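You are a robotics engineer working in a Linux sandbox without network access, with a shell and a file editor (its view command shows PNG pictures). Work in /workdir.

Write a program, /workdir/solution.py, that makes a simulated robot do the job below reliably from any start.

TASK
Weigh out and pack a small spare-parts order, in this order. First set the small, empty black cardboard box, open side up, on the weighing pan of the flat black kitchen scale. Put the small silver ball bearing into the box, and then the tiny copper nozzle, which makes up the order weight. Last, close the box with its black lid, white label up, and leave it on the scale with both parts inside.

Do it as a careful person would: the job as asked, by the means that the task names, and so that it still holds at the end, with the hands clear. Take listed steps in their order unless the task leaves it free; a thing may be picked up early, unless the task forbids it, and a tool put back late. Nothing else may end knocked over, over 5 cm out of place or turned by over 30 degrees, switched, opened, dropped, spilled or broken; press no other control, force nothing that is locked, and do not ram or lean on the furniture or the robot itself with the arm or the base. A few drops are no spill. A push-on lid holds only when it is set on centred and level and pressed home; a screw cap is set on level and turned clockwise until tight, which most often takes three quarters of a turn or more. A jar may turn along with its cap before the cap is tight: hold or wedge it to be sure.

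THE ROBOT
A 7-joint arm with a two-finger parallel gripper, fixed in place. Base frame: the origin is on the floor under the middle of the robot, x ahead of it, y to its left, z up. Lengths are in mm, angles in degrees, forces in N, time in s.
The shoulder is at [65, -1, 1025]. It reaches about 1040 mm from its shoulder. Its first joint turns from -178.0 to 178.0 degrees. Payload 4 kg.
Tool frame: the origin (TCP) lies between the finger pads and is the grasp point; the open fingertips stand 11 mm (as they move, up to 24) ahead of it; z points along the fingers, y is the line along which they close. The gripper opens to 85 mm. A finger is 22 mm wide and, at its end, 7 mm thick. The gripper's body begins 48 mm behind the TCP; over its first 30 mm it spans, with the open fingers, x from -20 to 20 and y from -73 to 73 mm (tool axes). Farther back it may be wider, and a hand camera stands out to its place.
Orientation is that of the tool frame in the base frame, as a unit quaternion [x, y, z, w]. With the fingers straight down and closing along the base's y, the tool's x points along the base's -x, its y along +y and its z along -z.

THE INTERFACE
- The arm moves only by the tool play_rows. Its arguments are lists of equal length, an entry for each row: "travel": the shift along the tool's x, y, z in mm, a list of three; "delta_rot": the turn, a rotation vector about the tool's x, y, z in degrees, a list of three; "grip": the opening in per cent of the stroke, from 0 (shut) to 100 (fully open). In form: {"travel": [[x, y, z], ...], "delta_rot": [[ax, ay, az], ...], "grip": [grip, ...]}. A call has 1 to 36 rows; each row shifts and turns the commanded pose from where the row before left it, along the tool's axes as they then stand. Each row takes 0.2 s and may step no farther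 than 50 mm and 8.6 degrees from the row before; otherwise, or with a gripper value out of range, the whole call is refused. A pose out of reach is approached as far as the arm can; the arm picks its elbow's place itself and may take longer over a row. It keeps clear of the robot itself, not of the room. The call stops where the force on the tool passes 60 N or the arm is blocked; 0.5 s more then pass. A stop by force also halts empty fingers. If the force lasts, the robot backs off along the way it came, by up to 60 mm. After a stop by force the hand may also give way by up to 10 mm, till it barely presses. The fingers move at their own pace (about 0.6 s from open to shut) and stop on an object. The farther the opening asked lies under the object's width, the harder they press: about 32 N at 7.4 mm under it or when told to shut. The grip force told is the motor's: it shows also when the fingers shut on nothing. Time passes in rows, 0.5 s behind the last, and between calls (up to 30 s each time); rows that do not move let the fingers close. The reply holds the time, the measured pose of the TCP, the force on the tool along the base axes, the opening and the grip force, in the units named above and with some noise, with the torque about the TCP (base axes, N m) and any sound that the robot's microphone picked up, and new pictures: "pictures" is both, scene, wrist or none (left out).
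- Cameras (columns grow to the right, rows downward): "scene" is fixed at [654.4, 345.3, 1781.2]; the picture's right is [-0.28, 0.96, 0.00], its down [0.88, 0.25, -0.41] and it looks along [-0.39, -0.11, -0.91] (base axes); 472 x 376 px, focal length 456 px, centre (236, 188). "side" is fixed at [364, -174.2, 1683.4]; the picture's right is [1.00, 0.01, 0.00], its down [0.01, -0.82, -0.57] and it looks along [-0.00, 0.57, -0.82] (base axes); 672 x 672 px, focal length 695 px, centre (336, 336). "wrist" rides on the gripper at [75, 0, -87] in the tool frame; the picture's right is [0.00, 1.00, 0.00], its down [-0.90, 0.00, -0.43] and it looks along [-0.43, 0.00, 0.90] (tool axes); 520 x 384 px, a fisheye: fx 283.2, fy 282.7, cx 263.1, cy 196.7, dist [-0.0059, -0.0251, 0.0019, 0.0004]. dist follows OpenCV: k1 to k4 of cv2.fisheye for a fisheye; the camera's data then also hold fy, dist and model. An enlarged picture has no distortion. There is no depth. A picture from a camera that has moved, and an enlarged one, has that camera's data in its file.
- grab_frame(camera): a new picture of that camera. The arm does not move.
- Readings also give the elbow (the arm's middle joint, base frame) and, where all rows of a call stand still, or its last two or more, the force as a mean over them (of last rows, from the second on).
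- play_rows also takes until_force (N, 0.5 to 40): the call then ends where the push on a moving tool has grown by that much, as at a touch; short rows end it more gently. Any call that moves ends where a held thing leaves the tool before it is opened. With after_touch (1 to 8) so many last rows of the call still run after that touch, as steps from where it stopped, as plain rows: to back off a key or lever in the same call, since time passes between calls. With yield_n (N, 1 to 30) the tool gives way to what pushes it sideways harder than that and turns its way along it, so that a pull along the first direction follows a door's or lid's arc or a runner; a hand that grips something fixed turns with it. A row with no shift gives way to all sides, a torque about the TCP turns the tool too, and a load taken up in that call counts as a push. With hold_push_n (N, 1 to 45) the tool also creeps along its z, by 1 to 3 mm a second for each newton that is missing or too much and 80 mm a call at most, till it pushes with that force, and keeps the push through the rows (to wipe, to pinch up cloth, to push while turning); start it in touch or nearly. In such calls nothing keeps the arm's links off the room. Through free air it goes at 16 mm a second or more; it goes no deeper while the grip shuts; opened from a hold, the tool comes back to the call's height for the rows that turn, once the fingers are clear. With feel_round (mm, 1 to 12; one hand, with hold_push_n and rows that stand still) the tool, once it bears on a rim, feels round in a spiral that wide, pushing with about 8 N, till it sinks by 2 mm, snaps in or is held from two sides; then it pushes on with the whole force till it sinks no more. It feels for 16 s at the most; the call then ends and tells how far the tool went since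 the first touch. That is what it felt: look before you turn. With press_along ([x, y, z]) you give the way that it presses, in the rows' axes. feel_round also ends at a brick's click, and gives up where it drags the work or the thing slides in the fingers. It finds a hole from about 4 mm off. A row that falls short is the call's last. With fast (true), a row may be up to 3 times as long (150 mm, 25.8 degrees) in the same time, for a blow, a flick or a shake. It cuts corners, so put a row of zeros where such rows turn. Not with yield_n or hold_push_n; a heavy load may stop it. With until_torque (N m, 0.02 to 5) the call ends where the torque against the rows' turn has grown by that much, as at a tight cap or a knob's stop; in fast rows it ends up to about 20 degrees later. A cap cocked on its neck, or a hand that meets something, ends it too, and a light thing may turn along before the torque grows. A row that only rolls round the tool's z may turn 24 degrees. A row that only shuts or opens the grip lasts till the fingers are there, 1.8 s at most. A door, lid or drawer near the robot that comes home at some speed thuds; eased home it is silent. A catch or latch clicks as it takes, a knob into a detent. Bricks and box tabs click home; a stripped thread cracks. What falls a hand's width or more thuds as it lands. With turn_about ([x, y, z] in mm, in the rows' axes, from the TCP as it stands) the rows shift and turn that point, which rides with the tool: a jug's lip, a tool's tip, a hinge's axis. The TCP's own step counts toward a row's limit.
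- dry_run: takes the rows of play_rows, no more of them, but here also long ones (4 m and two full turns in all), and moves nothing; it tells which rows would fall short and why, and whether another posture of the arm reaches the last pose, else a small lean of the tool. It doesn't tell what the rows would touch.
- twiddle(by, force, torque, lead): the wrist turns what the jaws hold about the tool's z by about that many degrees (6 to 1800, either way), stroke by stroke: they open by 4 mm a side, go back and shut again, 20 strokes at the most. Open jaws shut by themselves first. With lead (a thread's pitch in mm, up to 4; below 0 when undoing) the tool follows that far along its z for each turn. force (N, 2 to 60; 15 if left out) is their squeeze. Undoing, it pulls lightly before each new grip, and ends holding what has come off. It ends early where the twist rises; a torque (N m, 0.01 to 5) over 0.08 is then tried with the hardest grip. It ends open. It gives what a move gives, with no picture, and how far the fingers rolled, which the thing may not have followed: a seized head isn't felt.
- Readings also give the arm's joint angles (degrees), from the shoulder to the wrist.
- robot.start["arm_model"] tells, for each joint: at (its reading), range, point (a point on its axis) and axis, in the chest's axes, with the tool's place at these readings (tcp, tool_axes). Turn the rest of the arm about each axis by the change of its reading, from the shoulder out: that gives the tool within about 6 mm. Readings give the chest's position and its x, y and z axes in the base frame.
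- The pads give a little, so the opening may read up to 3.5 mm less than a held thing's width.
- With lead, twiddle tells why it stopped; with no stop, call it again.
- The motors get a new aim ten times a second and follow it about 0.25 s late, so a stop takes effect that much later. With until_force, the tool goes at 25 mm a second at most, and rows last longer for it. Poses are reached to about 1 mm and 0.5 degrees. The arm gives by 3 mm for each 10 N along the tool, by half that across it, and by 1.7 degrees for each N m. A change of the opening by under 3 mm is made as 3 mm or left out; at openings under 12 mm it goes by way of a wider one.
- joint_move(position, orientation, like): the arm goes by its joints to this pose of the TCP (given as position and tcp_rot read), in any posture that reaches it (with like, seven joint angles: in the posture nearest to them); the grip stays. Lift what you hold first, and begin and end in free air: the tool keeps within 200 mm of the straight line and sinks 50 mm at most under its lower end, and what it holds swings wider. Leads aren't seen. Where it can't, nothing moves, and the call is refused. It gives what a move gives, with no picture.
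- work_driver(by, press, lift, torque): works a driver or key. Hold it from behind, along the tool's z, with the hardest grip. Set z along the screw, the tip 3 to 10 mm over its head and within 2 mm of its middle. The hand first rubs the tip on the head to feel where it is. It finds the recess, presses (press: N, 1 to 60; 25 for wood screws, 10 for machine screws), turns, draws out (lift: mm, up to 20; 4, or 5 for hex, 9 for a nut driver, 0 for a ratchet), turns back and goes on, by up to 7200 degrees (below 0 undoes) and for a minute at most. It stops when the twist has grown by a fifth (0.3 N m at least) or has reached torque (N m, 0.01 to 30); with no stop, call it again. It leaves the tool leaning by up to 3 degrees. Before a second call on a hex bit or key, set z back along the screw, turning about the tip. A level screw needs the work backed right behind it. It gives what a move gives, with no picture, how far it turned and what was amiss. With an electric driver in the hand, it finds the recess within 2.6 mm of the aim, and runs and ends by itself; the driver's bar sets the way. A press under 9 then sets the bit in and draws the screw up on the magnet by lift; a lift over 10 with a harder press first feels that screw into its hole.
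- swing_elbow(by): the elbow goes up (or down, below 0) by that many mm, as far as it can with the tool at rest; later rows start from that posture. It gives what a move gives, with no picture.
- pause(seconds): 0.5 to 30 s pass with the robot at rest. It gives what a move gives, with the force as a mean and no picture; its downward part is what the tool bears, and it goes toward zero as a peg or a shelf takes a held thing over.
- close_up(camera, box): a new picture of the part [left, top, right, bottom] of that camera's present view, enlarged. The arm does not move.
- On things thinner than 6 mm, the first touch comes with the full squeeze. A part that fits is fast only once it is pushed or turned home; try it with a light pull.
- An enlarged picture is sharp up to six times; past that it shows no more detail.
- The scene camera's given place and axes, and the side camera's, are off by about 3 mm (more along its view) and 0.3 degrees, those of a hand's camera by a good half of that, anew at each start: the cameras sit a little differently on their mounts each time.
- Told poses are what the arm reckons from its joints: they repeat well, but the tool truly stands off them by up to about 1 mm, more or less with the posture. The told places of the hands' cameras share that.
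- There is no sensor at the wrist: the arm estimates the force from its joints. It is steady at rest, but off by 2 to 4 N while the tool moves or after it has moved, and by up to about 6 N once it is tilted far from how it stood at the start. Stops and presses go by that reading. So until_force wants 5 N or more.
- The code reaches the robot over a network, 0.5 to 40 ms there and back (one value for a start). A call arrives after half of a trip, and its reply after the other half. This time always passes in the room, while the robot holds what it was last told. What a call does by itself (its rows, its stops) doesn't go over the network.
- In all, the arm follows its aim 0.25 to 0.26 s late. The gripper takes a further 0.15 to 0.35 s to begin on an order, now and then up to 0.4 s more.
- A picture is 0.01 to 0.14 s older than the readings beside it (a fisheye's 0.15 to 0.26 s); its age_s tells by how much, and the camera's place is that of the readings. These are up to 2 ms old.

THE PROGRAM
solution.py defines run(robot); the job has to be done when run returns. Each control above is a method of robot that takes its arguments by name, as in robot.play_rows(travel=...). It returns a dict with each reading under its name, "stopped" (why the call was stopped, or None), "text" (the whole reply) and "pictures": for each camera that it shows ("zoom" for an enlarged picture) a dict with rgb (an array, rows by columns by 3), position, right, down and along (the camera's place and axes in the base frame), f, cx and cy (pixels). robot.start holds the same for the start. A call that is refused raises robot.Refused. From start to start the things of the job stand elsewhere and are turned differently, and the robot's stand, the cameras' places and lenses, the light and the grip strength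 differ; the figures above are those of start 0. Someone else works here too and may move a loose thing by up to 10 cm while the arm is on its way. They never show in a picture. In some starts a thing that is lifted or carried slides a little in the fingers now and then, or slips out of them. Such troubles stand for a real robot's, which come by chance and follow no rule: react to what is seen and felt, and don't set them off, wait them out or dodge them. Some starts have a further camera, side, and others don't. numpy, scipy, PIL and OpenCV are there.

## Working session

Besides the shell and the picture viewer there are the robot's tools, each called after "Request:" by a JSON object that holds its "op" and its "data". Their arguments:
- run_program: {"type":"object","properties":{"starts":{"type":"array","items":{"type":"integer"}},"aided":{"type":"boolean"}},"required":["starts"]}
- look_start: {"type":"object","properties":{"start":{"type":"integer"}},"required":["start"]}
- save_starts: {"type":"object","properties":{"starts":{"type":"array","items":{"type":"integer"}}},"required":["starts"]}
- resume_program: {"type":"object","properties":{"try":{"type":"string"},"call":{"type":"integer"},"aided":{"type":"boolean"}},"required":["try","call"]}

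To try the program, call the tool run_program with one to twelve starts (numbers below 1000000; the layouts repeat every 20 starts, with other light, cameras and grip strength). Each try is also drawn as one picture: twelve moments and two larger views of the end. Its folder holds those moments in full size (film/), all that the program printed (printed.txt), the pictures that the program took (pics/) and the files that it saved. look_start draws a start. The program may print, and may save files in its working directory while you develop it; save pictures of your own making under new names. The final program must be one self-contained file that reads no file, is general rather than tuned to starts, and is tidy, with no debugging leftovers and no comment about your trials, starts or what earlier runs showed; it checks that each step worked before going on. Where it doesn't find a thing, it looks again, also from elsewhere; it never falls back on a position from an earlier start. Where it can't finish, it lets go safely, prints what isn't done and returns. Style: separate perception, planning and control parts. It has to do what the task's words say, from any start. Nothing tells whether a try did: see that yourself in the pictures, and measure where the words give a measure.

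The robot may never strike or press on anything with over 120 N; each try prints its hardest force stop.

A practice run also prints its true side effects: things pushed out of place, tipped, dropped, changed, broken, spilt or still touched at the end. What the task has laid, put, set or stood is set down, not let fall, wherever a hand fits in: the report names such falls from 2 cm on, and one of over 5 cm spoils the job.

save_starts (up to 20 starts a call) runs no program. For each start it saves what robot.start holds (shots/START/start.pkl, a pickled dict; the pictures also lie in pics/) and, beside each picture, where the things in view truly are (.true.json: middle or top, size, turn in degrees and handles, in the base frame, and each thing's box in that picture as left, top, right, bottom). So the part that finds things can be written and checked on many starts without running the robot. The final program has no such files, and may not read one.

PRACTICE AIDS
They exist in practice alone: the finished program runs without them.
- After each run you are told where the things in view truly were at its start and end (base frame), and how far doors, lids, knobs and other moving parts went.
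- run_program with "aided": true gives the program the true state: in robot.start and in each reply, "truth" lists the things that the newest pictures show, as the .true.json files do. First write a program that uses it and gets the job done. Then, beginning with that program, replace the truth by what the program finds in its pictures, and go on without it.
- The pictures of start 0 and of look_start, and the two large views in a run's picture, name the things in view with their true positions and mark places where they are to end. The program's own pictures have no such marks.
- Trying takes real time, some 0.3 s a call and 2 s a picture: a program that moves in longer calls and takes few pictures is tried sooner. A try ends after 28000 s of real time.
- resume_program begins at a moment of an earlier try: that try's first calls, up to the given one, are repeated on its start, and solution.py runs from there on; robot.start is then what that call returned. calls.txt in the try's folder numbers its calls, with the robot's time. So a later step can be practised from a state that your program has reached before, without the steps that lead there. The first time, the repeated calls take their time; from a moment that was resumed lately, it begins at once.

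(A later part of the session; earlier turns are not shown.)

View /workdir/v/side0.png

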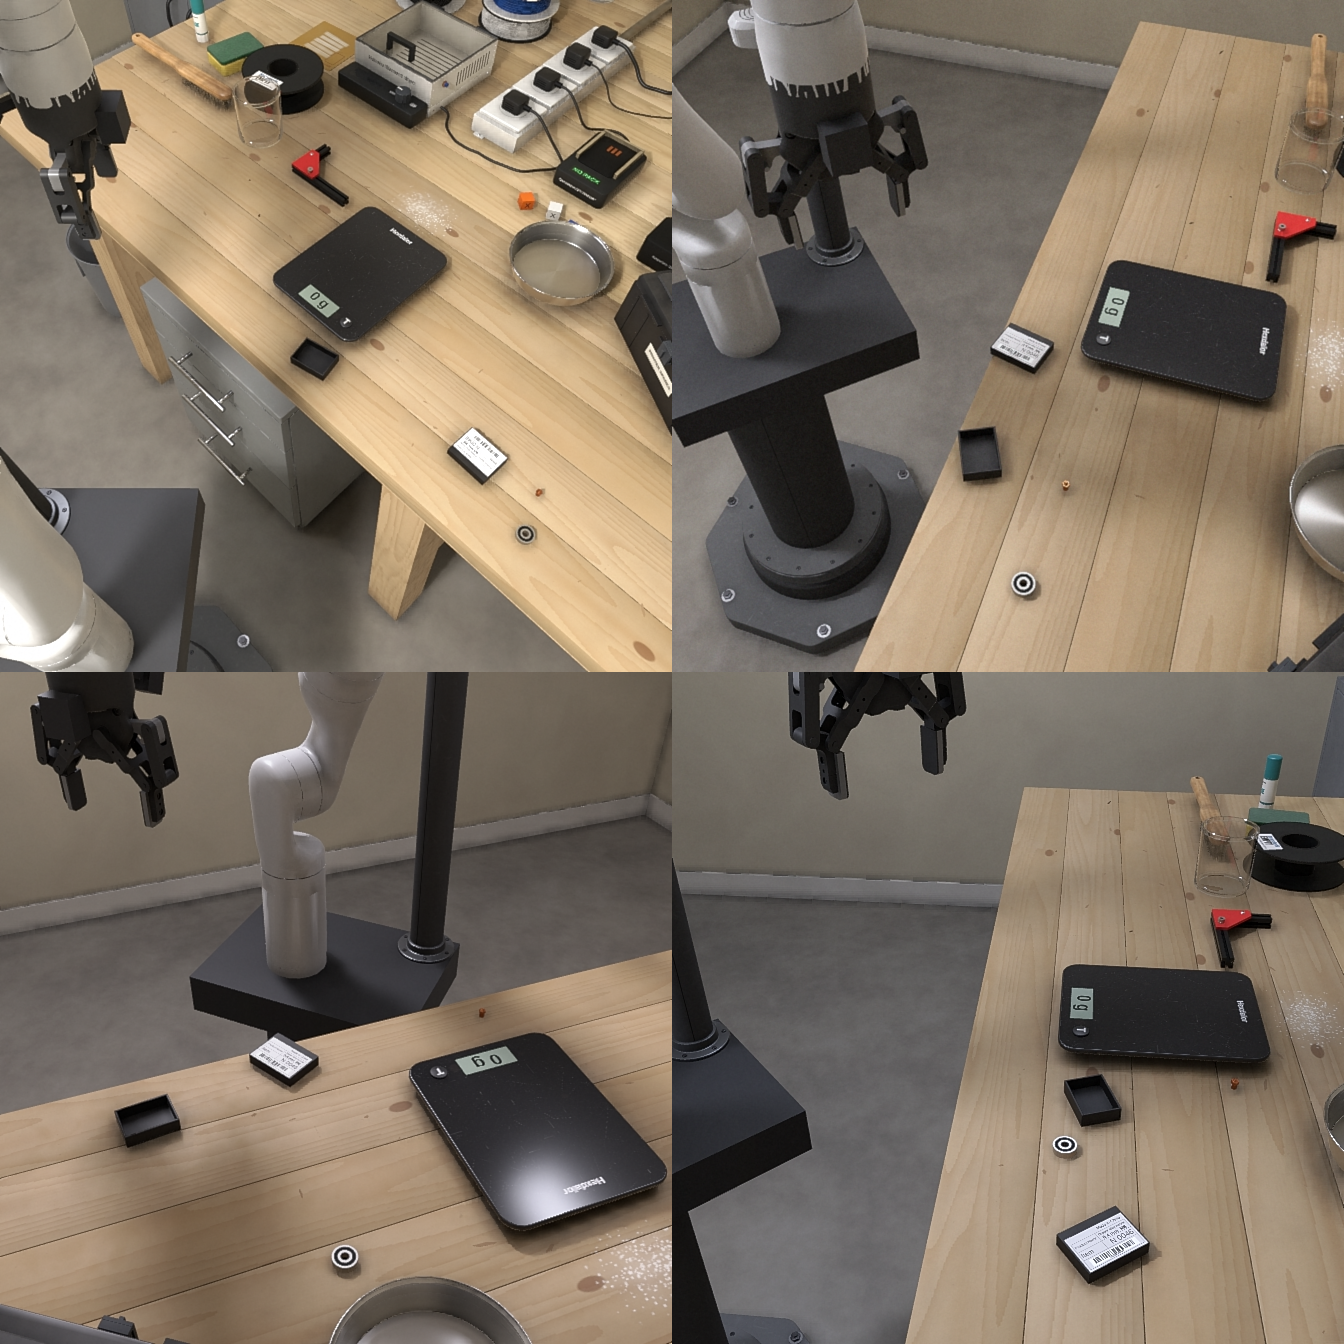

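View /workdir/v/scene0.png

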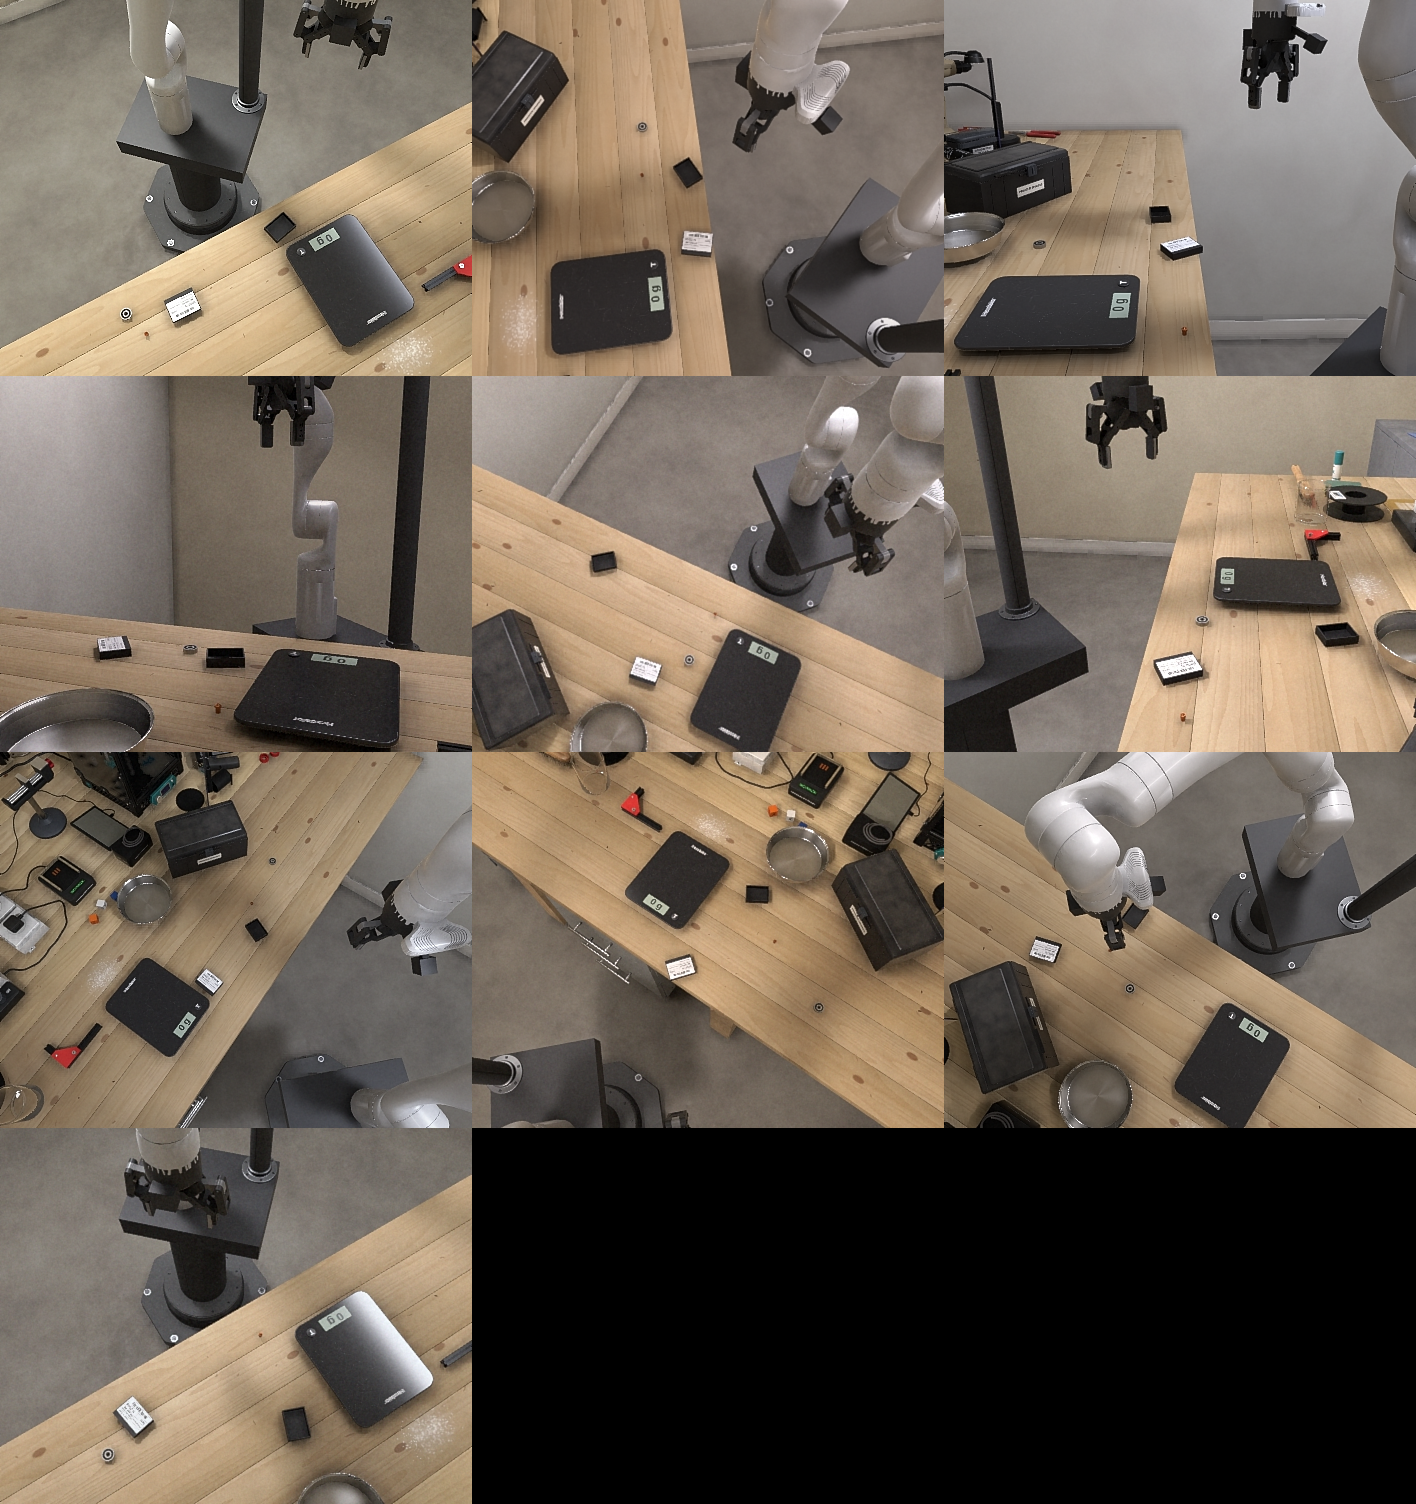

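```bash
cd /workdir; mkdir -p dev; cat > dev/lib0.py <<'EOF'
import numpy as np, cv2, pickle, time
from scipy.spatial.transform import Rotation as Rot

def frame(psi, tilt=0.0):
    c, s = np.cos(np.radians(psi)), np.sin(np.radians(psi))
    R = np.array([[c, s, 0], [s, -c, 0], [0, 0, -1.0]])
    return R @ Rot.from_euler('y', tilt, degrees=True).as_matrix()

def tip(w):
    return 11 + np.sqrt(57.5**2 - (37 - (85 - w) / 2)**2) - 44

class Arm:
    def __init__(s, robot):
        s.r = robot; s.last = robot.start; s.grip = min(100, robot.start['width']/0.85); s.truth = {}
        s.note(robot.start); s.log=[]
    def note(s, rep):
        if 'position' in rep: s.last = rep
        for t in (rep.get('truth') or []):
            if isinstance(t, dict): s.truth[t['name']] = t
        return rep
    @property
    def p(s): return np.array(s.last['position'], float)
    @property
    def R(s): return Rot.from_quat(s.last['tcp_rot']).as_matrix()
    def psi(s):
        R = s.R; y = R[:,1]
        h = np.degrees(np.arctan2(y[0], -y[1]))
        az = np.degrees(np.arctan2(s.p[1], s.p[0]-60))
        ref = s.last['joint angles'][6] + az
        return h + 360*np.round((ref-h)/360)
    def go(s, p, psi=None, tilt=0.0, w=None, step=40, hold=0, **kw):
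        p0, R0, psi0 = s.p, s.R, s.psi()
        if psi is None: psi = psi0
        if w is not None: s.grip = w/0.85
        e0 = Rot.from_matrix(frame(psi0).T @ R0).as_rotvec()
        e1 = np.array([0, np.radians(tilt), 0])
        p = np.array(p, float)
        n = int(max(1, np.ceil(np.linalg.norm(p-p0)/step), np.ceil(np.hypot(psi-psi0, np.degrees(np.linalg.norm(e1-e0)))/8.0)))
        tr, dr = [], []
        pa, Ra = p0, R0
        for k in range(1, n+1):
            t = k/n
            pb = p0 + (p-p0)*t
            Rb = frame(psi0+(psi-psi0)*t) @ Rot.from_rotvec(e0+(e1-e0)*t).as_matrix()
            tr.append((Ra.T@(pb-pa)).tolist()); dr.append(Rot.from_matrix(Ra.T@Rb).as_rotvec(degrees=True).tolist())
            pa, Ra = pb, Rb
        tr += [[0,0,0]]*hold; dr += [[0,0,0]]*hold
        for i in range(0, len(tr), 36):
            rep = s.note(s.r.play_rows(travel=tr[i:i+36], delta_rot=dr[i:i+36], grip=[s.grip]*len(tr[i:i+36]), **kw))
        print('go', np.round(p,1), round(psi,1), '->', rep['position'], round(s.psi(),2), 'w', rep['width'], rep['gripper_force'], 'F', rep['wrist_force'], rep['stopped'], rep['joint angles'], 't', rep['time_s'])
        return rep
    def jaws(s, w, n=1):
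        s.grip = w/0.85
        rep = s.note(s.r.play_rows(travel=[[0,0,0]]*n, delta_rot=[[0,0,0]]*n, grip=[s.grip]*n))
        print('jaws', w, '->', rep['position'], 'w', rep['width'], rep['gripper_force'], 'F', rep['wrist_force'], rep['stopped'], 't', rep['time_s'])
        return rep
EOF
cat dev/lib0.py > solution.py; cat >> solution.py <<'EOF'

def run(robot):
    a = Arm(robot)
    print(robot.start.get('truth'))
    out = {}
    az = 35
    rep = a.go([480, 330, 1200], psi=180+45-180, tilt=0, w=85)
    print(rep['text'])
    print(rep.keys())
    r = a.note(robot.grab_frame(camera='wrist')); print(r['text'], r.keys())
    for box in ([0,0,520,384],[130,96,390,288],[220,160,300,220],[0,0,200,200]):
        r = a.note(robot.close_up(camera='wrist', box=box)); print(r['text'])
        z = r['pictures']['zoom']; print({k:(v if k!='rgb' else v.shape) for k,v in z.items()})
    r = a.note(robot.close_up(camera='scene', box=[100,100,200,200])); print(r['text'])
    z = r['pictures']['zoom']; print({k:(v if k!='rgb' else v.shape) for k,v in z.items()})
    for name in ['nozzle box','nozzle box lid','ball bearing','copper nozzle']:
        c = np.array(a.truth[name]['centre'])
        a.go([c[0], c[1], 980], psi=45)
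        a.go([c[0], c[1], 980], psi=45)
        r = a.note(robot.grab_frame(camera='wrist'))
        r = a.note(robot.close_up(camera='wrist', box=[200,120,330,220]))
    open('test.txt','w').write('hi')
EOF
```

```text
(no output)
```

Request:
{"op": "run_program", "data": {"starts": [0], "aided": true}}

```text
start 0: the program ran to its end; ended at 16 s after 23 calls; force stops 0; side effects: none; picture: runs/002_start0/film.png
truly, at the start (base frame, mm): nozzle box middle [331.0, 342.0, 887.0], turned -33.0 degrees; kitchen scale pan top [409.0, 508.0, 898.0], turned -45.0 degrees; ball bearing middle [581.0, 100.0, 883.0], turned -64.0 degrees; copper nozzle middle [605.0, 151.0, 886.0], turned -85.0 degrees; nozzle box lid middle [536.0, 199.0, 886.0], turned 132.0 degrees; kitchen scale tare button middle [374.0, 395.0, 899.0], slid to -0.0 (shut 0.0, open 2.0); kitchen scale middle [396.0, 495.0, 889.0], turned -45.0 degrees
truly, at the end (base frame, mm): nozzle box middle [331.0, 342.0, 887.0], turned -33.0 degrees; kitchen scale pan top [409.0, 508.0, 898.0], turned -45.0 degrees; ball bearing middle [581.0, 100.0, 883.0], turned -64.0 degrees; copper nozzle middle [605.0, 151.0, 886.0], turned -85.0 degrees; nozzle box lid middle [536.0, 199.0, 886.0], turned 132.0 degrees; spares case latch middle [768.0, 301.0, 965.0], slid to 0.0 (shut 0.0, open 26.0); spares case lid middle [840.0, 314.0, 977.0], turned to -0.0 degrees (shut 0.0, open 96.0); spares case middle [838.0, 313.0, 924.0], turned -80.0 degrees; kitchen scale tare button middle [374.0, 395.0, 899.0], slid to -0.0 (shut 0.0, open 2.0); steel parts dish middle [686.0, 495.0, 901.0], turned -45.0 degrees; kitchen scale middle [396.0, 495.0, 889.0], turned -45.0 degrees
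truly, parts that move: kitchen scale tare button slides from 0 (shut) to 2 (open) mm: -0 at the start, -0 to -0 on the way, -0 at the end; spares case latch slides from 0 (shut) to 26 (open) mm: 0 at the start, 0 to 0 on the way, 0 at the end; spares case lid turns from 0 (shut) to 96 (open) degrees: -0 at the start, -0 to -0 on the way, -0 at the end; frame corner screw turns from 0 (shut) to 1440 (open) degrees: 0 at the start, 0 to 0 on the way, 0 at the end
42, -0.71  ,  0.0039]), 'down': array([-0.6468, -0.6393,  0.4157]), 'along': array([-0.2927, -0.2953, -0.9094]), 'f': 121.2, 'cx': 259.8, 'cy': 259.8, 'age_s': 0.186, 'rgb': (520, 520, 3)}
1.76 times; it has an f, cx and cy of its own
{'position': array([ 532.9,  381.8, 1289.6]), 'right': array([ 0.7043, -0.7099,  0.0038]), 'down': array([-0.6467, -0.6395,  0.4157]), 'along': array([-0.2926, -0.2953, -0.9095]), 'f': 498.0, 'cx': 267.0, 'cy': 270.1, 'age_s': 0.159, 'rgb': (520, 520, 3)}
6.42 times; it has an f, cx and cy of its own
{'position': array([ 532.8,  381.8, 1289.6]), 'right': array([ 0.7044, -0.7098,  0.0038]), 'down': array([-0.6466, -0.6395,  0.4157]), 'along': array([-0.2926, -0.2953, -0.9095]), 'f': 1818.6, 'cx': 280.3, 'cy': 303.8, 'age_s': 0.166, 'rgb': (520, 520, 3)}
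0.85 times; it has an f, cx and cy of its own
{'position': array([ 532.8,  381.9, 1289.6]), 'right': array([ 0.7044, -0.7098,  0.0038]), 'down': array([-0.6466, -0.6396,  0.4157]), 'along': array([-0.2925, -0.2954, -0.9095]), 'f': 240.5, 'cx': 515.5, 'cy': 515.5, 'age_s': 0.183, 'rgb': (520, 520, 3)}
3.76 times; it has an f, cx and cy of its own
{'position': array([ 654.4,  345.3, 1781.2]), 'right': array([-0.2758,  0.9612,  0.    ]), 'down': array([ 0.8764,  0.2514, -0.4108]), 'along': array([-0.3949, -0.1133, -0.9117]), 'f': 1713.1, 'cx': 559.4, 'cy': 330.9, 'age_s': 0.049, 'rgb': (376, 472, 3)}
go [331. 342. 980.] 45 -> [327.0, 340.5, 980.4] 45.18 w 85.1 0.0 F [2.6, 0.4, 1.0] None [42.5, 21.7, -12.8, 92.7, 5.0, 67.1, -11.2] t 7.1
go [331. 342. 980.] 45 -> [332.1, 342.4, 980.5] 45.28 w 85.1 0.1 F [-0.7, 1.0, 1.4] None [42.1, 21.8, -12.8, 92.6, 4.9, 66.4, -10.6] t 7.8
go [536. 199. 980.] 45 -> [534.4, 199.0, 979.8] 44.92 w 85.1 0.1 F [1.2, -0.3, 1.3] None [17.8, 31.1, -8.1, 77.1, 4.3, 71.9, 18.9] t 10.6
go [536. 199. 980.] 45 -> [536.4, 198.4, 979.9] 44.92 w 85.1 0.2 F [0.3, 0.2, 2.3] None [17.6, 31.3, -8.0, 76.7, 4.3, 72.1, 19.0] t 12.1
go [581. 100. 980.] 45 -> [581.2, 99.6, 979.9] 45.03 w 85.1 0.1 F [0.1, 1.4, 0.0] None [6.7, 33.6, -7.1, 72.7, 4.0, 74.3, 31.3] t 13.3
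go [581. 100. 980.] 45 -> [580.8, 100.4, 980.7] 45.03 w 85.1 0.0 F [0.9, 0.1, -0.6] None [6.8, 33.1, -7.1, 73.4, 4.1, 73.5, 31.1] t 14.0
go [605. 151. 980.] 45 -> [604.5, 150.3, 980.2] 44.77 w 85.1 0.2 F [-0.3, -0.2, -0.4] None [12.0, 38.4, -6.9, 64.0, 4.5, 78.1, 26.4] t 15.1
go [605. 151. 980.] 45 -> [605.8, 151.7, 979.2] 44.77 w 85.1 0.1 F [0.3, 0.0, 0.2] None [12.0, 38.5, -7.0, 63.9, 4.5, 78.0, 26.4] t 15.8
```

```bash
cd /workdir; ls -R runs/002_start0 | head -60; head -c 4500 runs/002_start0/printed.txt; cat runs/002_start0/calls.txt | cut -c1-200 | head -30
```

```text
runs/002_start0:
calls.txt
film
film.png
pics
printed.txt
solution.py
test.txt

runs/002_start0/film:
00_0s.png
01_0s.png
02_5s.png
03_5s.png
04_5s.png
05_11s.png
06_11s.png
07_16s.png
08_16s.png
09_16s.png
10_16s.png
11_16s.png

runs/002_start0/pics:
000_scene.json
000_scene.png
000_side.json
000_side.png
000_wrist.json
000_wrist.png
002_wrist.json
002_wrist.png
003_zoom.json
003_zoom.png
004_zoom.json
004_zoom.png
005_zoom.json
005_zoom.png
006_zoom.json
006_zoom.png
008_zoom.json
008_zoom.png
011_wrist.json
011_wrist.png
012_zoom.json
012_zoom.png
016_wrist.json
016_wrist.png
017_zoom.json
017_zoom.png
020_wrist.json
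020_wrist.png
021_zoom.json
021_zoom.png
025_wrist.json
025_wrist.png
026_zoom.json
026_zoom.png
[{'name': 'nozzle box', 'centre': [331.0, 342.0, 887.0], 'size': [54.0, 40.0, 15.0], 'yaw': -33.0, 'tilt': 0, 'foot_top_z': [880.0, 895.0]}, {'name': 'kitchen scale pan', 'top': [409.0, 508.0, 898.0], 'size': [146.0, 140.0], 'yaw': -45.0}, {'name': 'ball bearing', 'centre': [581.0, 100.0, 883.0], 'size': [22.0, 22.0, 7.0], 'yaw': -64.0, 'tilt': 0, 'foot_top_z': [880.0, 887.0]}, {'name': 'copper nozzle', 'centre': [605.0, 151.0, 886.0], 'size': [8.0, 7.0, 12.0], 'yaw': -85.0, 'tilt': 0, 'foot_top_z': [880.0, 892.0]}, {'name': 'nozzle box lid', 'centre': [536.0, 199.0, 886.0], 'size': [59.0, 45.0, 13.0], 'yaw': 132.0, 'tilt': 0, 'foot_top_z': [880.0, 893.0]}, {'name': 'kitchen scale tare button', 'centre': [374.0, 395.0, 899.0], 'handles': [[374.0, 395.0, 901.0]], 'moves': 'slides', 'axis': [0.0, 0.0, -1.0], 'now': -0.0, 'shut_open': [0.0, 2.0]}, {'name': 'kitchen scale', 'centre': [396.0, 495.0, 889.0], 'size': [170.0, 220.0, 18.0], 'yaw': -45.0, 'tilt': 0, 'foot_top_z': [880.0, 898.0]}]
go [ 480.  330. 1200.] 45 -> [480.3, 328.7, 1201.5] 44.77 w 85.1 0.1 F [0.3, -0.1, -1.2] None [35.8, 37.2, -8.8, 24.5, 6.2, 117.6, 5.0] t 4.8
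time_s: 4.8
position: [480.3, 328.7, 1201.5]
tcp_rot: [0.925, 0.381, 0.008, -0.001]
wrist_force: [0.3, -0.1, -1.2]
ft_torque: [0.05, 0.06, -0.17]
width: 85.1
gripper_force: 0.1
joint angles: [35.8, 37.2, -8.8, 24.5, 6.2, 117.6, 5.0]
elbow: [268.9, 144.0, 1360.9]
joints allow a turn about the tool's z of: [0.0, 0.0]
chest position: [0.0, -0.0, 1024.8]
chest axes: [[1.0, 0.0, 0.0], [0.0, 1.0, 0.0], [0.0, 0.0, 1.0]]
dict_keys(['stopped', 'text', 'time_s', 'position', 'tcp_rot', 'wrist_force', 'ft_torque', 'width', 'gripper_force', 'joint angles', 'elbow', "joints allow a turn about the tool's z of", 'chest position', 'chest axes', 'truth', 'pictures'])
taken dict_keys(['stopped', 'text', 'taken', 'truth', 'pictures'])
0.43 times; it has an f, cx and cy of its own
{'position': array([ 532.9,  381.8, 1289.6]), 'right': array([ 0.7042, -0.71  ,  0.0039]), 'down': array([-0.6468, -0.6393,  0.4157]), 'along': array([-0.2927, -0.2953, -0.9094]), 'f': 121.2, 'cx': 259.8, 'cy': 259.8, 'age_s': 0.186, 'rgb': (520, 520, 3)}
1.76 times; it has an f, cx and cy of its own
{'position': array([ 532.9,  381.8, 1289.6]), 'right': array([ 0.7043, -0.7099,  0.0038]), 'down': array([-0.6467, -0.6395,  0.4157]), 'along': array([-0.2926, -0.2953, -0.9095]), 'f': 498.0, 'cx': 267.0, 'cy': 270.1, 'age_s': 0.159, 'rgb': (520, 520, 3)}
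6.42 times; it has an f, cx and cy of its own
{'position': array([ 532.8,  381.8, 1289.6]), 'right': array([ 0.7044, -0.7098,  0.0038]), 'down': array([-0.6466, -0.6395,  0.4157]), 'along': array([-0.2926, -0.2953, -0.9095]), 'f': 1818.6, 'cx': 280.3, 'cy': 303.8, 'age_s': 0.166, 'rgb': (520, 520, 3)}
0.85 times; it has an f, cx and cy of its own
{'position': array([ 532.8,  381.9, 1289.6]), 'right': array([ 0.7044, -0.7098,  0.0038]), 'down': array([-0.6466, -0.6396,  0.4157]), 'along': array([-0.2925, -0.2954, -0.9095]), 'f': 240.5, 'cx': 515.5, 'cy': 515.5, 'age_s': 0.183, 'rgb': (520, 520, 3)}
3.76 times; it has an f, cx and cy of its own
{'position': array([ 654.4,  345.3, 1781.2]), 'right': array([-0.2758,  0.9612,  0.    ]), 'down': array([ 0.8764,  0.2514, -0.4108]), 'along': array([-0.3949, -0.1133, -0.9117]), 'f': 1713.1, 'cx': 559.4, 'cy': 330.9, 'age_s': 0.049, 'rgb': (376, 472, 3)}
go [331. 342. 980.] 45 -> [327.0, 340.5, 980.4] 45.18 w 85.1 0.0 F [2.6, 0.4, 1.0] None [42.5, 21.7, -12.8, 92.7, 5.0, 67.1, -11.2] t 7.1
go [331. 342. 980.] 45 -> [332.1, 342.4, 980.5] 45.28 w 85.1 0.1 F [-0.7, 1.0, 1.4] None [42.1, 21.8, -12.8, 92.6, 4.9, 66.4, -10.6] t 7.8
go [536. 199. 980.] 45 -> [534.4, 199.0, 979.8] 44.92 w 85.1 0.1 F [1.2, -0.3, 1.3] None [17.8, 31.1, -8.1, 77.1, 4.3, 71.9, 18.9] t 10.6
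go [536. 199. 980.] 45 -> [536.4, 198.4, 979.9] 44.92 w 85.1 0.2 F [0.3, 0.2, 2.3] None [17.6, 31.3, -8.0, 76.7, 4.3, 72.1, 19.0] t 12.1
go [581. 100. 980.] 45 -> [581.2, 99.6, 979.9] 45.03 w 85.1 0.1 F [0.1, 1.4, 0.0] None [6.7, 33.6, -7.1, 72.7, 4.0, 74.3, 31.3] t 13.3
go [581. 100. 980.] 45 -> [580.8, 100.4, 980.7] 45.03 w 85.1 0.0 F [0.9, 0.1, -0.6] None [6.8, 33.1, -7.1, 73.4, 4.1, 73.5, 31.1] t 14.0
go [605. 151. 980.] 45 -> [604.5, 150.3, 980.2] 44.77 w 85.1 0.2 F [-0.3, -0.2, -0.4] None [12.0, 38.4, -6.9, 64.0, 4.5, 78.1, 26.4] t 15.1
go [605. 151. 980.] 45 -> [605.8, 151.7, 979.2] 44.77 w 85.1 0.1 F [0.3, 0.0, 0.2] None [12.0, 38.5, -7.0, 63.9, 4.5, 78.0, 26.4] t 15.8
1 4.8 s play_rows
2 4.9 s grab_frame
3 4.9 s close_up
4 4.9 s close_up
5 5.0 s close_up
6 5.0 s close_up
7 5.1 s close_up
8 7.1 s play_rows
9 7.8 s play_rows
10 7.9 s grab_frame
11 7.9 s close_up
12 10.6 s play_rows
13 12.1 s play_rows
14 12.1 s grab_frame
15 12.2 s close_up
16 13.3 s play_rows
17 14.0 s play_rows
18 14.1 s grab_frame
19 14.1 s close_up
20 15.1 s play_rows
21 15.8 s play_rows
22 15.8 s grab_frame
23 15.8 s close_up
```

```bash
cd /workdir; cat > dev/mont.py <<'EOF'
import sys, cv2, numpy as np
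def mont(ims, cols, out, size=None):
    if size is None:
        h=max(i.shape[0] for i in ims); w=max(i.shape[1] for i in ims)
    else: w,h=size
    T=[]
    for i in ims:
        if i.ndim==2: i=cv2.cvtColor(i,cv2.COLOR_GRAY2BGR)
        if size is not None:
            k=min(w/i.shape[1],h/i.shape[0]); i=cv2.resize(i,None,fx=k,fy=k,interpolation=cv2.INTER_AREA)[:h,:w]
        t=np.zeros((h,w,3),np.uint8); t[:i.shape[0],:i.shape[1]]=i; T.append(t)
    while len(T)%cols: T.append(np.zeros((h,w,3),np.uint8))
    cv2.imwrite(out,np.vstack([np.hstack(T[r:r+cols]) for r in range(0,len(T),cols)]))
if __name__=='__main__':
    out,cols=sys.argv[1],int(sys.argv[2])
    fs=sys.argv[3:]; size=None; g=1
    while fs[0].startswith('-'):
        if fs[0][1]=='s': size=(int(fs[0][2:]),)*2
        if fs[0][1]=='g': g=float(fs[0][2:])
        fs=fs[1:]
    mont([(255*(cv2.imread(f)/255.)**g).astype(np.uint8) for f in fs],cols,out,size)
EOF
cd runs/002_start0/pics; python3 ../../../dev/mont.py /workdir/v/a.png 3 002_wrist.png 003_zoom.png 004_zoom.png 011_wrist.png 012_zoom.png 017_zoom.png 021_zoom.png 026_zoom.png 025_wrist.png
```

```text
(no output)
```

View /workdir/v/a.png

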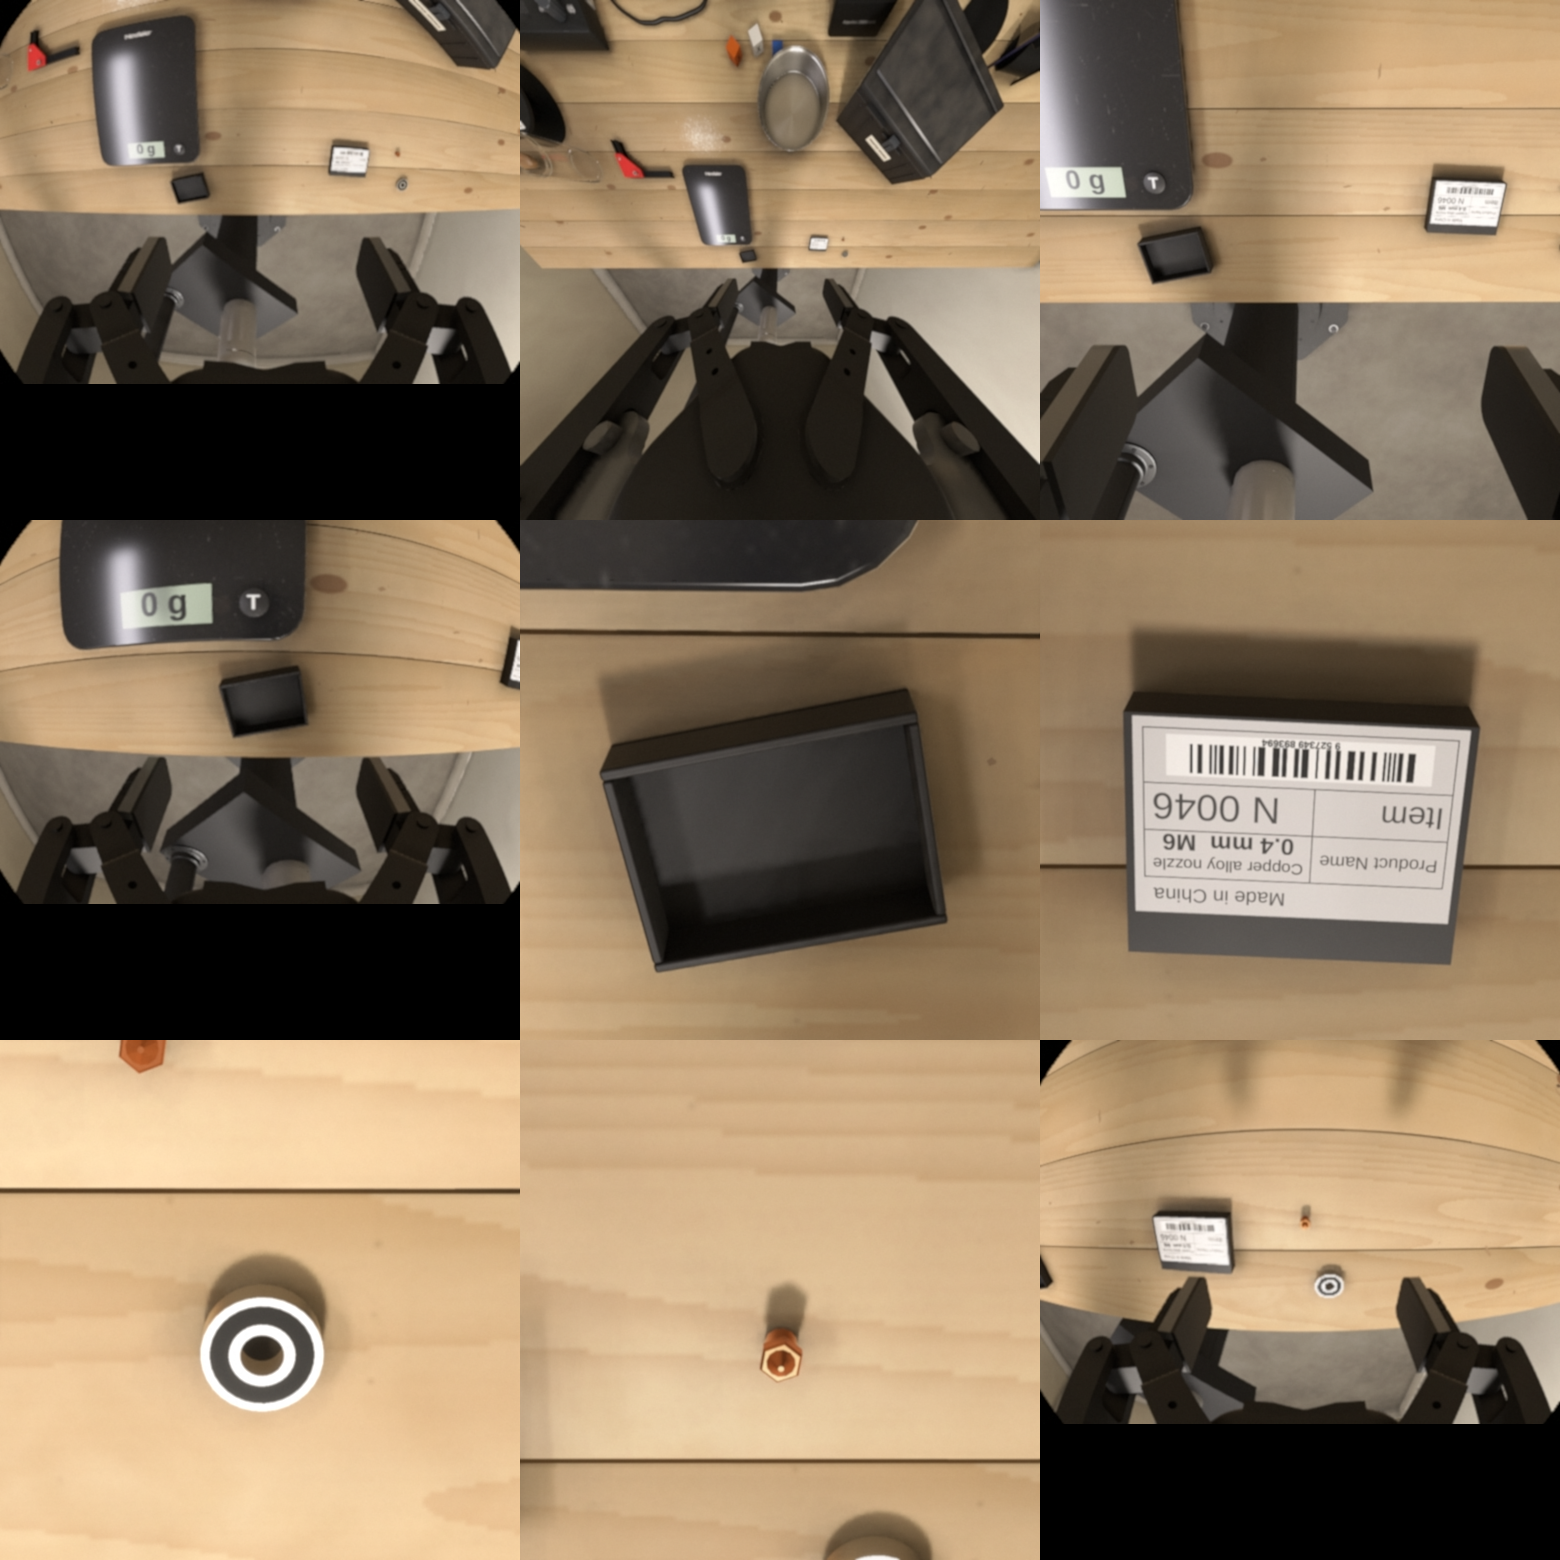

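```bash
cd /workdir; cat dev/lib0.py > solution.py; cat >> solution.py <<'EOF'

def run(robot):
    a = Arm(robot)
    def step(t, r=(0,0,0), n=0, **kw):
        rep = a.note(robot.play_rows(travel=[list(t)]+[[0,0,0]]*n, delta_rot=[list(r)]+[[0,0,0]]*n, grip=[a.grip]*(n+1), **kw))
        print('step', t, r, n, rep['position'], rep['tcp_rot'], round(a.psi(),2), rep['wrist_force'], rep['time_s'])
        return rep
    def wait(s=0.5):
        rep = a.note(robot.pause(seconds=s)); print('pause', rep['position'], rep['tcp_rot'], rep['wrist_force'], rep['time_s'])
    a.go([480, 330, 1100], psi=0, w=85)
    wait(); wait(); wait()
    a.go([480, 300, 980], psi=0, w=85)
    wait(); wait(); wait()
    for i in range(4): step((0,0,0))
    for i in range(6): step((0.3,0,0))
    for i in range(6): step((-0.3,0,0))
    for i in range(4): step((0,1,0))
    for i in range(4): step((0,-1,0))
    for i in range(4): step((0,0,0),(0,0,0.3))
    for i in range(4): step((0,0,0),(0,0,-0.3))
    for i in range(3):
        step((0,0,20)); wait(); step((0,0,-20)); wait()
    for i in range(3):
        step((20,0,0),n=3); wait(); step((-20,0,0),n=3); wait()
    for w in (85, 60, 45, 22, 7, 0):
        a.jaws(w); a.jaws(w)
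        a.note(robot.close_up(camera='wrist', box=[160,180,360,380]))
    for w in (85, 60, 45, 22, 7):
        a.go([480,300,880+tip(w)+10], psi=0, w=w, hold=2)
        rep = a.go([480,300,880+tip(w)-5], psi=0, step=1, until_force=6)
        print(rep['text'])
        wait()
        print('tip', w, tip(w), a.p[2]-880)
        a.go([480,300,930], psi=0)
    c = np.array(a.truth['copper nozzle']['centre'])
    a.go([c[0]+20, c[1], 925], psi=0, w=85, hold=2)
    a.note(robot.close_up(camera='wrist', box=[220,220,300,320]))
EOF
```

```text
(no output)
```

Request:
{"op": "run_program", "data": {"starts": [0], "aided": true}}

```text
start 0: the program ran to its end; ended at 106 s after 104 calls; force stops 0; side effects: none; picture: runs/003_start0/film.png
truly, at the start (base frame, mm): nozzle box middle [331.0, 342.0, 887.0], turned -33.0 degrees; kitchen scale pan top [409.0, 508.0, 898.0], turned -45.0 degrees; ball bearing middle [581.0, 100.0, 883.0], turned -64.0 degrees; copper nozzle middle [605.0, 151.0, 886.0], turned -85.0 degrees; nozzle box lid middle [536.0, 199.0, 886.0], turned 132.0 degrees; kitchen scale tare button middle [374.0, 395.0, 899.0], slid to -0.0 (shut 0.0, open 2.0); kitchen scale middle [396.0, 495.0, 889.0], turned -45.0 degrees
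truly, at the end (base frame, mm): nozzle box middle [331.0, 342.0, 887.0], turned -33.0 degrees; kitchen scale pan top [409.0, 508.0, 898.0], turned -45.0 degrees; ball bearing middle [581.0, 100.0, 883.0], turned -64.0 degrees; copper nozzle middle [605.0, 151.0, 886.0], turned -85.0 degrees; nozzle box lid middle [536.0, 199.0, 886.0], turned 132.0 degrees; spares case latch middle [768.0, 301.0, 965.0], slid to 0.0 (shut 0.0, open 26.0); spares case middle [838.0, 313.0, 924.0], turned -80.0 degrees; spares case lid middle [840.0, 314.0, 977.0], turned to -0.0 degrees (shut 0.0, open 96.0); steel parts dish middle [686.0, 495.0, 901.0], turned -45.0 degrees; kitchen scale tare button middle [374.0, 395.0, 899.0], slid to -0.0 (shut 0.0, open 2.0); kitchen scale middle [396.0, 495.0, 889.0], turned -45.0 degrees; power bank middle [873.0, 516.0, 904.0], turned -45.0 degrees
truly, parts that move: kitchen scale tare button slides from 0 (shut) to 2 (open) mm: -0 at the start, -0 to -0 on the way, -0 at the end; spares case latch slides from 0 (shut) to 26 (open) mm: 0 at the start, 0 to 0 on the way, 0 at the end; spares case lid turns from 0 (shut) to 96 (open) degrees: -0 at the start, -0 to -0 on the way, -0 at the end
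2] 0 -> [479.5, 299.9, 904.7] -0.11 w 22.4 0.1 F [1.9, -0.6, 2.4] stopped in row 14: the force on the tool changed by as much as was asked; the commanded pose now lies on the row's line, as far along as the tool got [56.6, 38.2, 36.0, 85.4, -23.9, 64.1, -16.0] t 95.4
time_s: 95.4
position: [479.5, 299.9, 904.7]
tcp_rot: [1.0, -0.001, 0.001, -0.001]
wrist_force: [1.9, -0.6, 2.4]
ft_torque: [0.18, 0.31, -0.01]
width: 22.4
gripper_force: 0.1
joint angles: [56.6, 38.2, 36.0, 85.4, -23.9, 64.1, -16.0]
elbow: [210.0, 215.9, 1352.8]
joints allow a turn about the tool's z of: [190.0, -250.0]
chest position: [0.0, -0.0, 1024.8]
chest axes: [[1.0, 0.0, 0.0], [0.0, 1.0, 0.0], [0.0, 0.0, 1.0]]
stopped in row 14: the force on the tool changed by as much as was asked; the commanded pose now lies on the row's line, as far along as the tool got
pause [479.6, 300.0, 904.7] [1.0, -0.001, 0.001, -0.001] [2.0, -0.6, 1.8] 96.4
tip 22 24.236352085016733 24.700000000000045
go [480. 300. 930.] 0 -> [480.3, 300.7, 930.3] 0.46 w 22.4 0.0 F [1.2, -0.8, 1.2] None [56.4, 36.7, 36.3, 82.5, -22.5, 68.3, -16.8] t 97.1
go [480.  300.  914.5] 0 -> [479.6, 299.6, 913.7] -0.11 w 6.5 0.0 F [1.1, 0.0, 2.4] None [56.8, 37.6, 36.1, 84.4, -22.8, 65.6, -17.0] t 98.3
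go [480.  300.  899.5] 0 -> [479.5, 299.5, 904.9] -0.11 w 6.5 0.0 F [1.9, -0.4, 4.2] stopped in row 15: the force on the tool changed by as much as was asked; the commanded pose now lies on the row's line, as far along as the tool got [56.2, 38.0, 35.4, 85.3, -23.4, 64.1, -16.4] t 101.7
time_s: 101.7
position: [479.5, 299.5, 904.9]
tcp_rot: [1.0, -0.001, 0.0, -0.001]
wrist_force: [1.9, -0.4, 4.2]
ft_torque: [0.11, 0.33, 0.03]
width: 6.5
gripper_force: 0.0
joint angles: [56.2, 38.0, 35.4, 85.3, -23.4, 64.1, -16.4]
elbow: [211.0, 213.9, 1354.0]
joints allow a turn about the tool's z of: [190.0, -260.0]
chest position: [0.0, -0.0, 1024.8]
chest axes: [[1.0, 0.0, 0.0], [0.0, 1.0, 0.0], [0.0, 0.0, 1.0]]
stopped in row 15: the force on the tool changed by as much as was asked; the commanded pose now lies on the row's line, as far along as the tool got
pause [479.7, 299.5, 904.9] [1.0, -0.001, 0.0, -0.001] [2.3, -0.4, 3.5] 102.8
tip 7 24.46520686467595 24.899999999999977
go [480. 300. 930.] 0 -> [480.5, 299.8, 930.0] -0.11 w 6.5 0.1 F [1.7, 1.7, 1.9] None [56.3, 36.4, 35.9, 83.1, -22.2, 67.6, -17.4] t 103.5
go [625. 151. 925.] 0 -> [625.1, 151.2, 924.5] 0.0 w 85.1 0.0 F [1.4, -0.6, 0.7] None [31.2, 45.7, 34.4, 66.0, -24.5, 75.5, 1.1] t 105.6
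```

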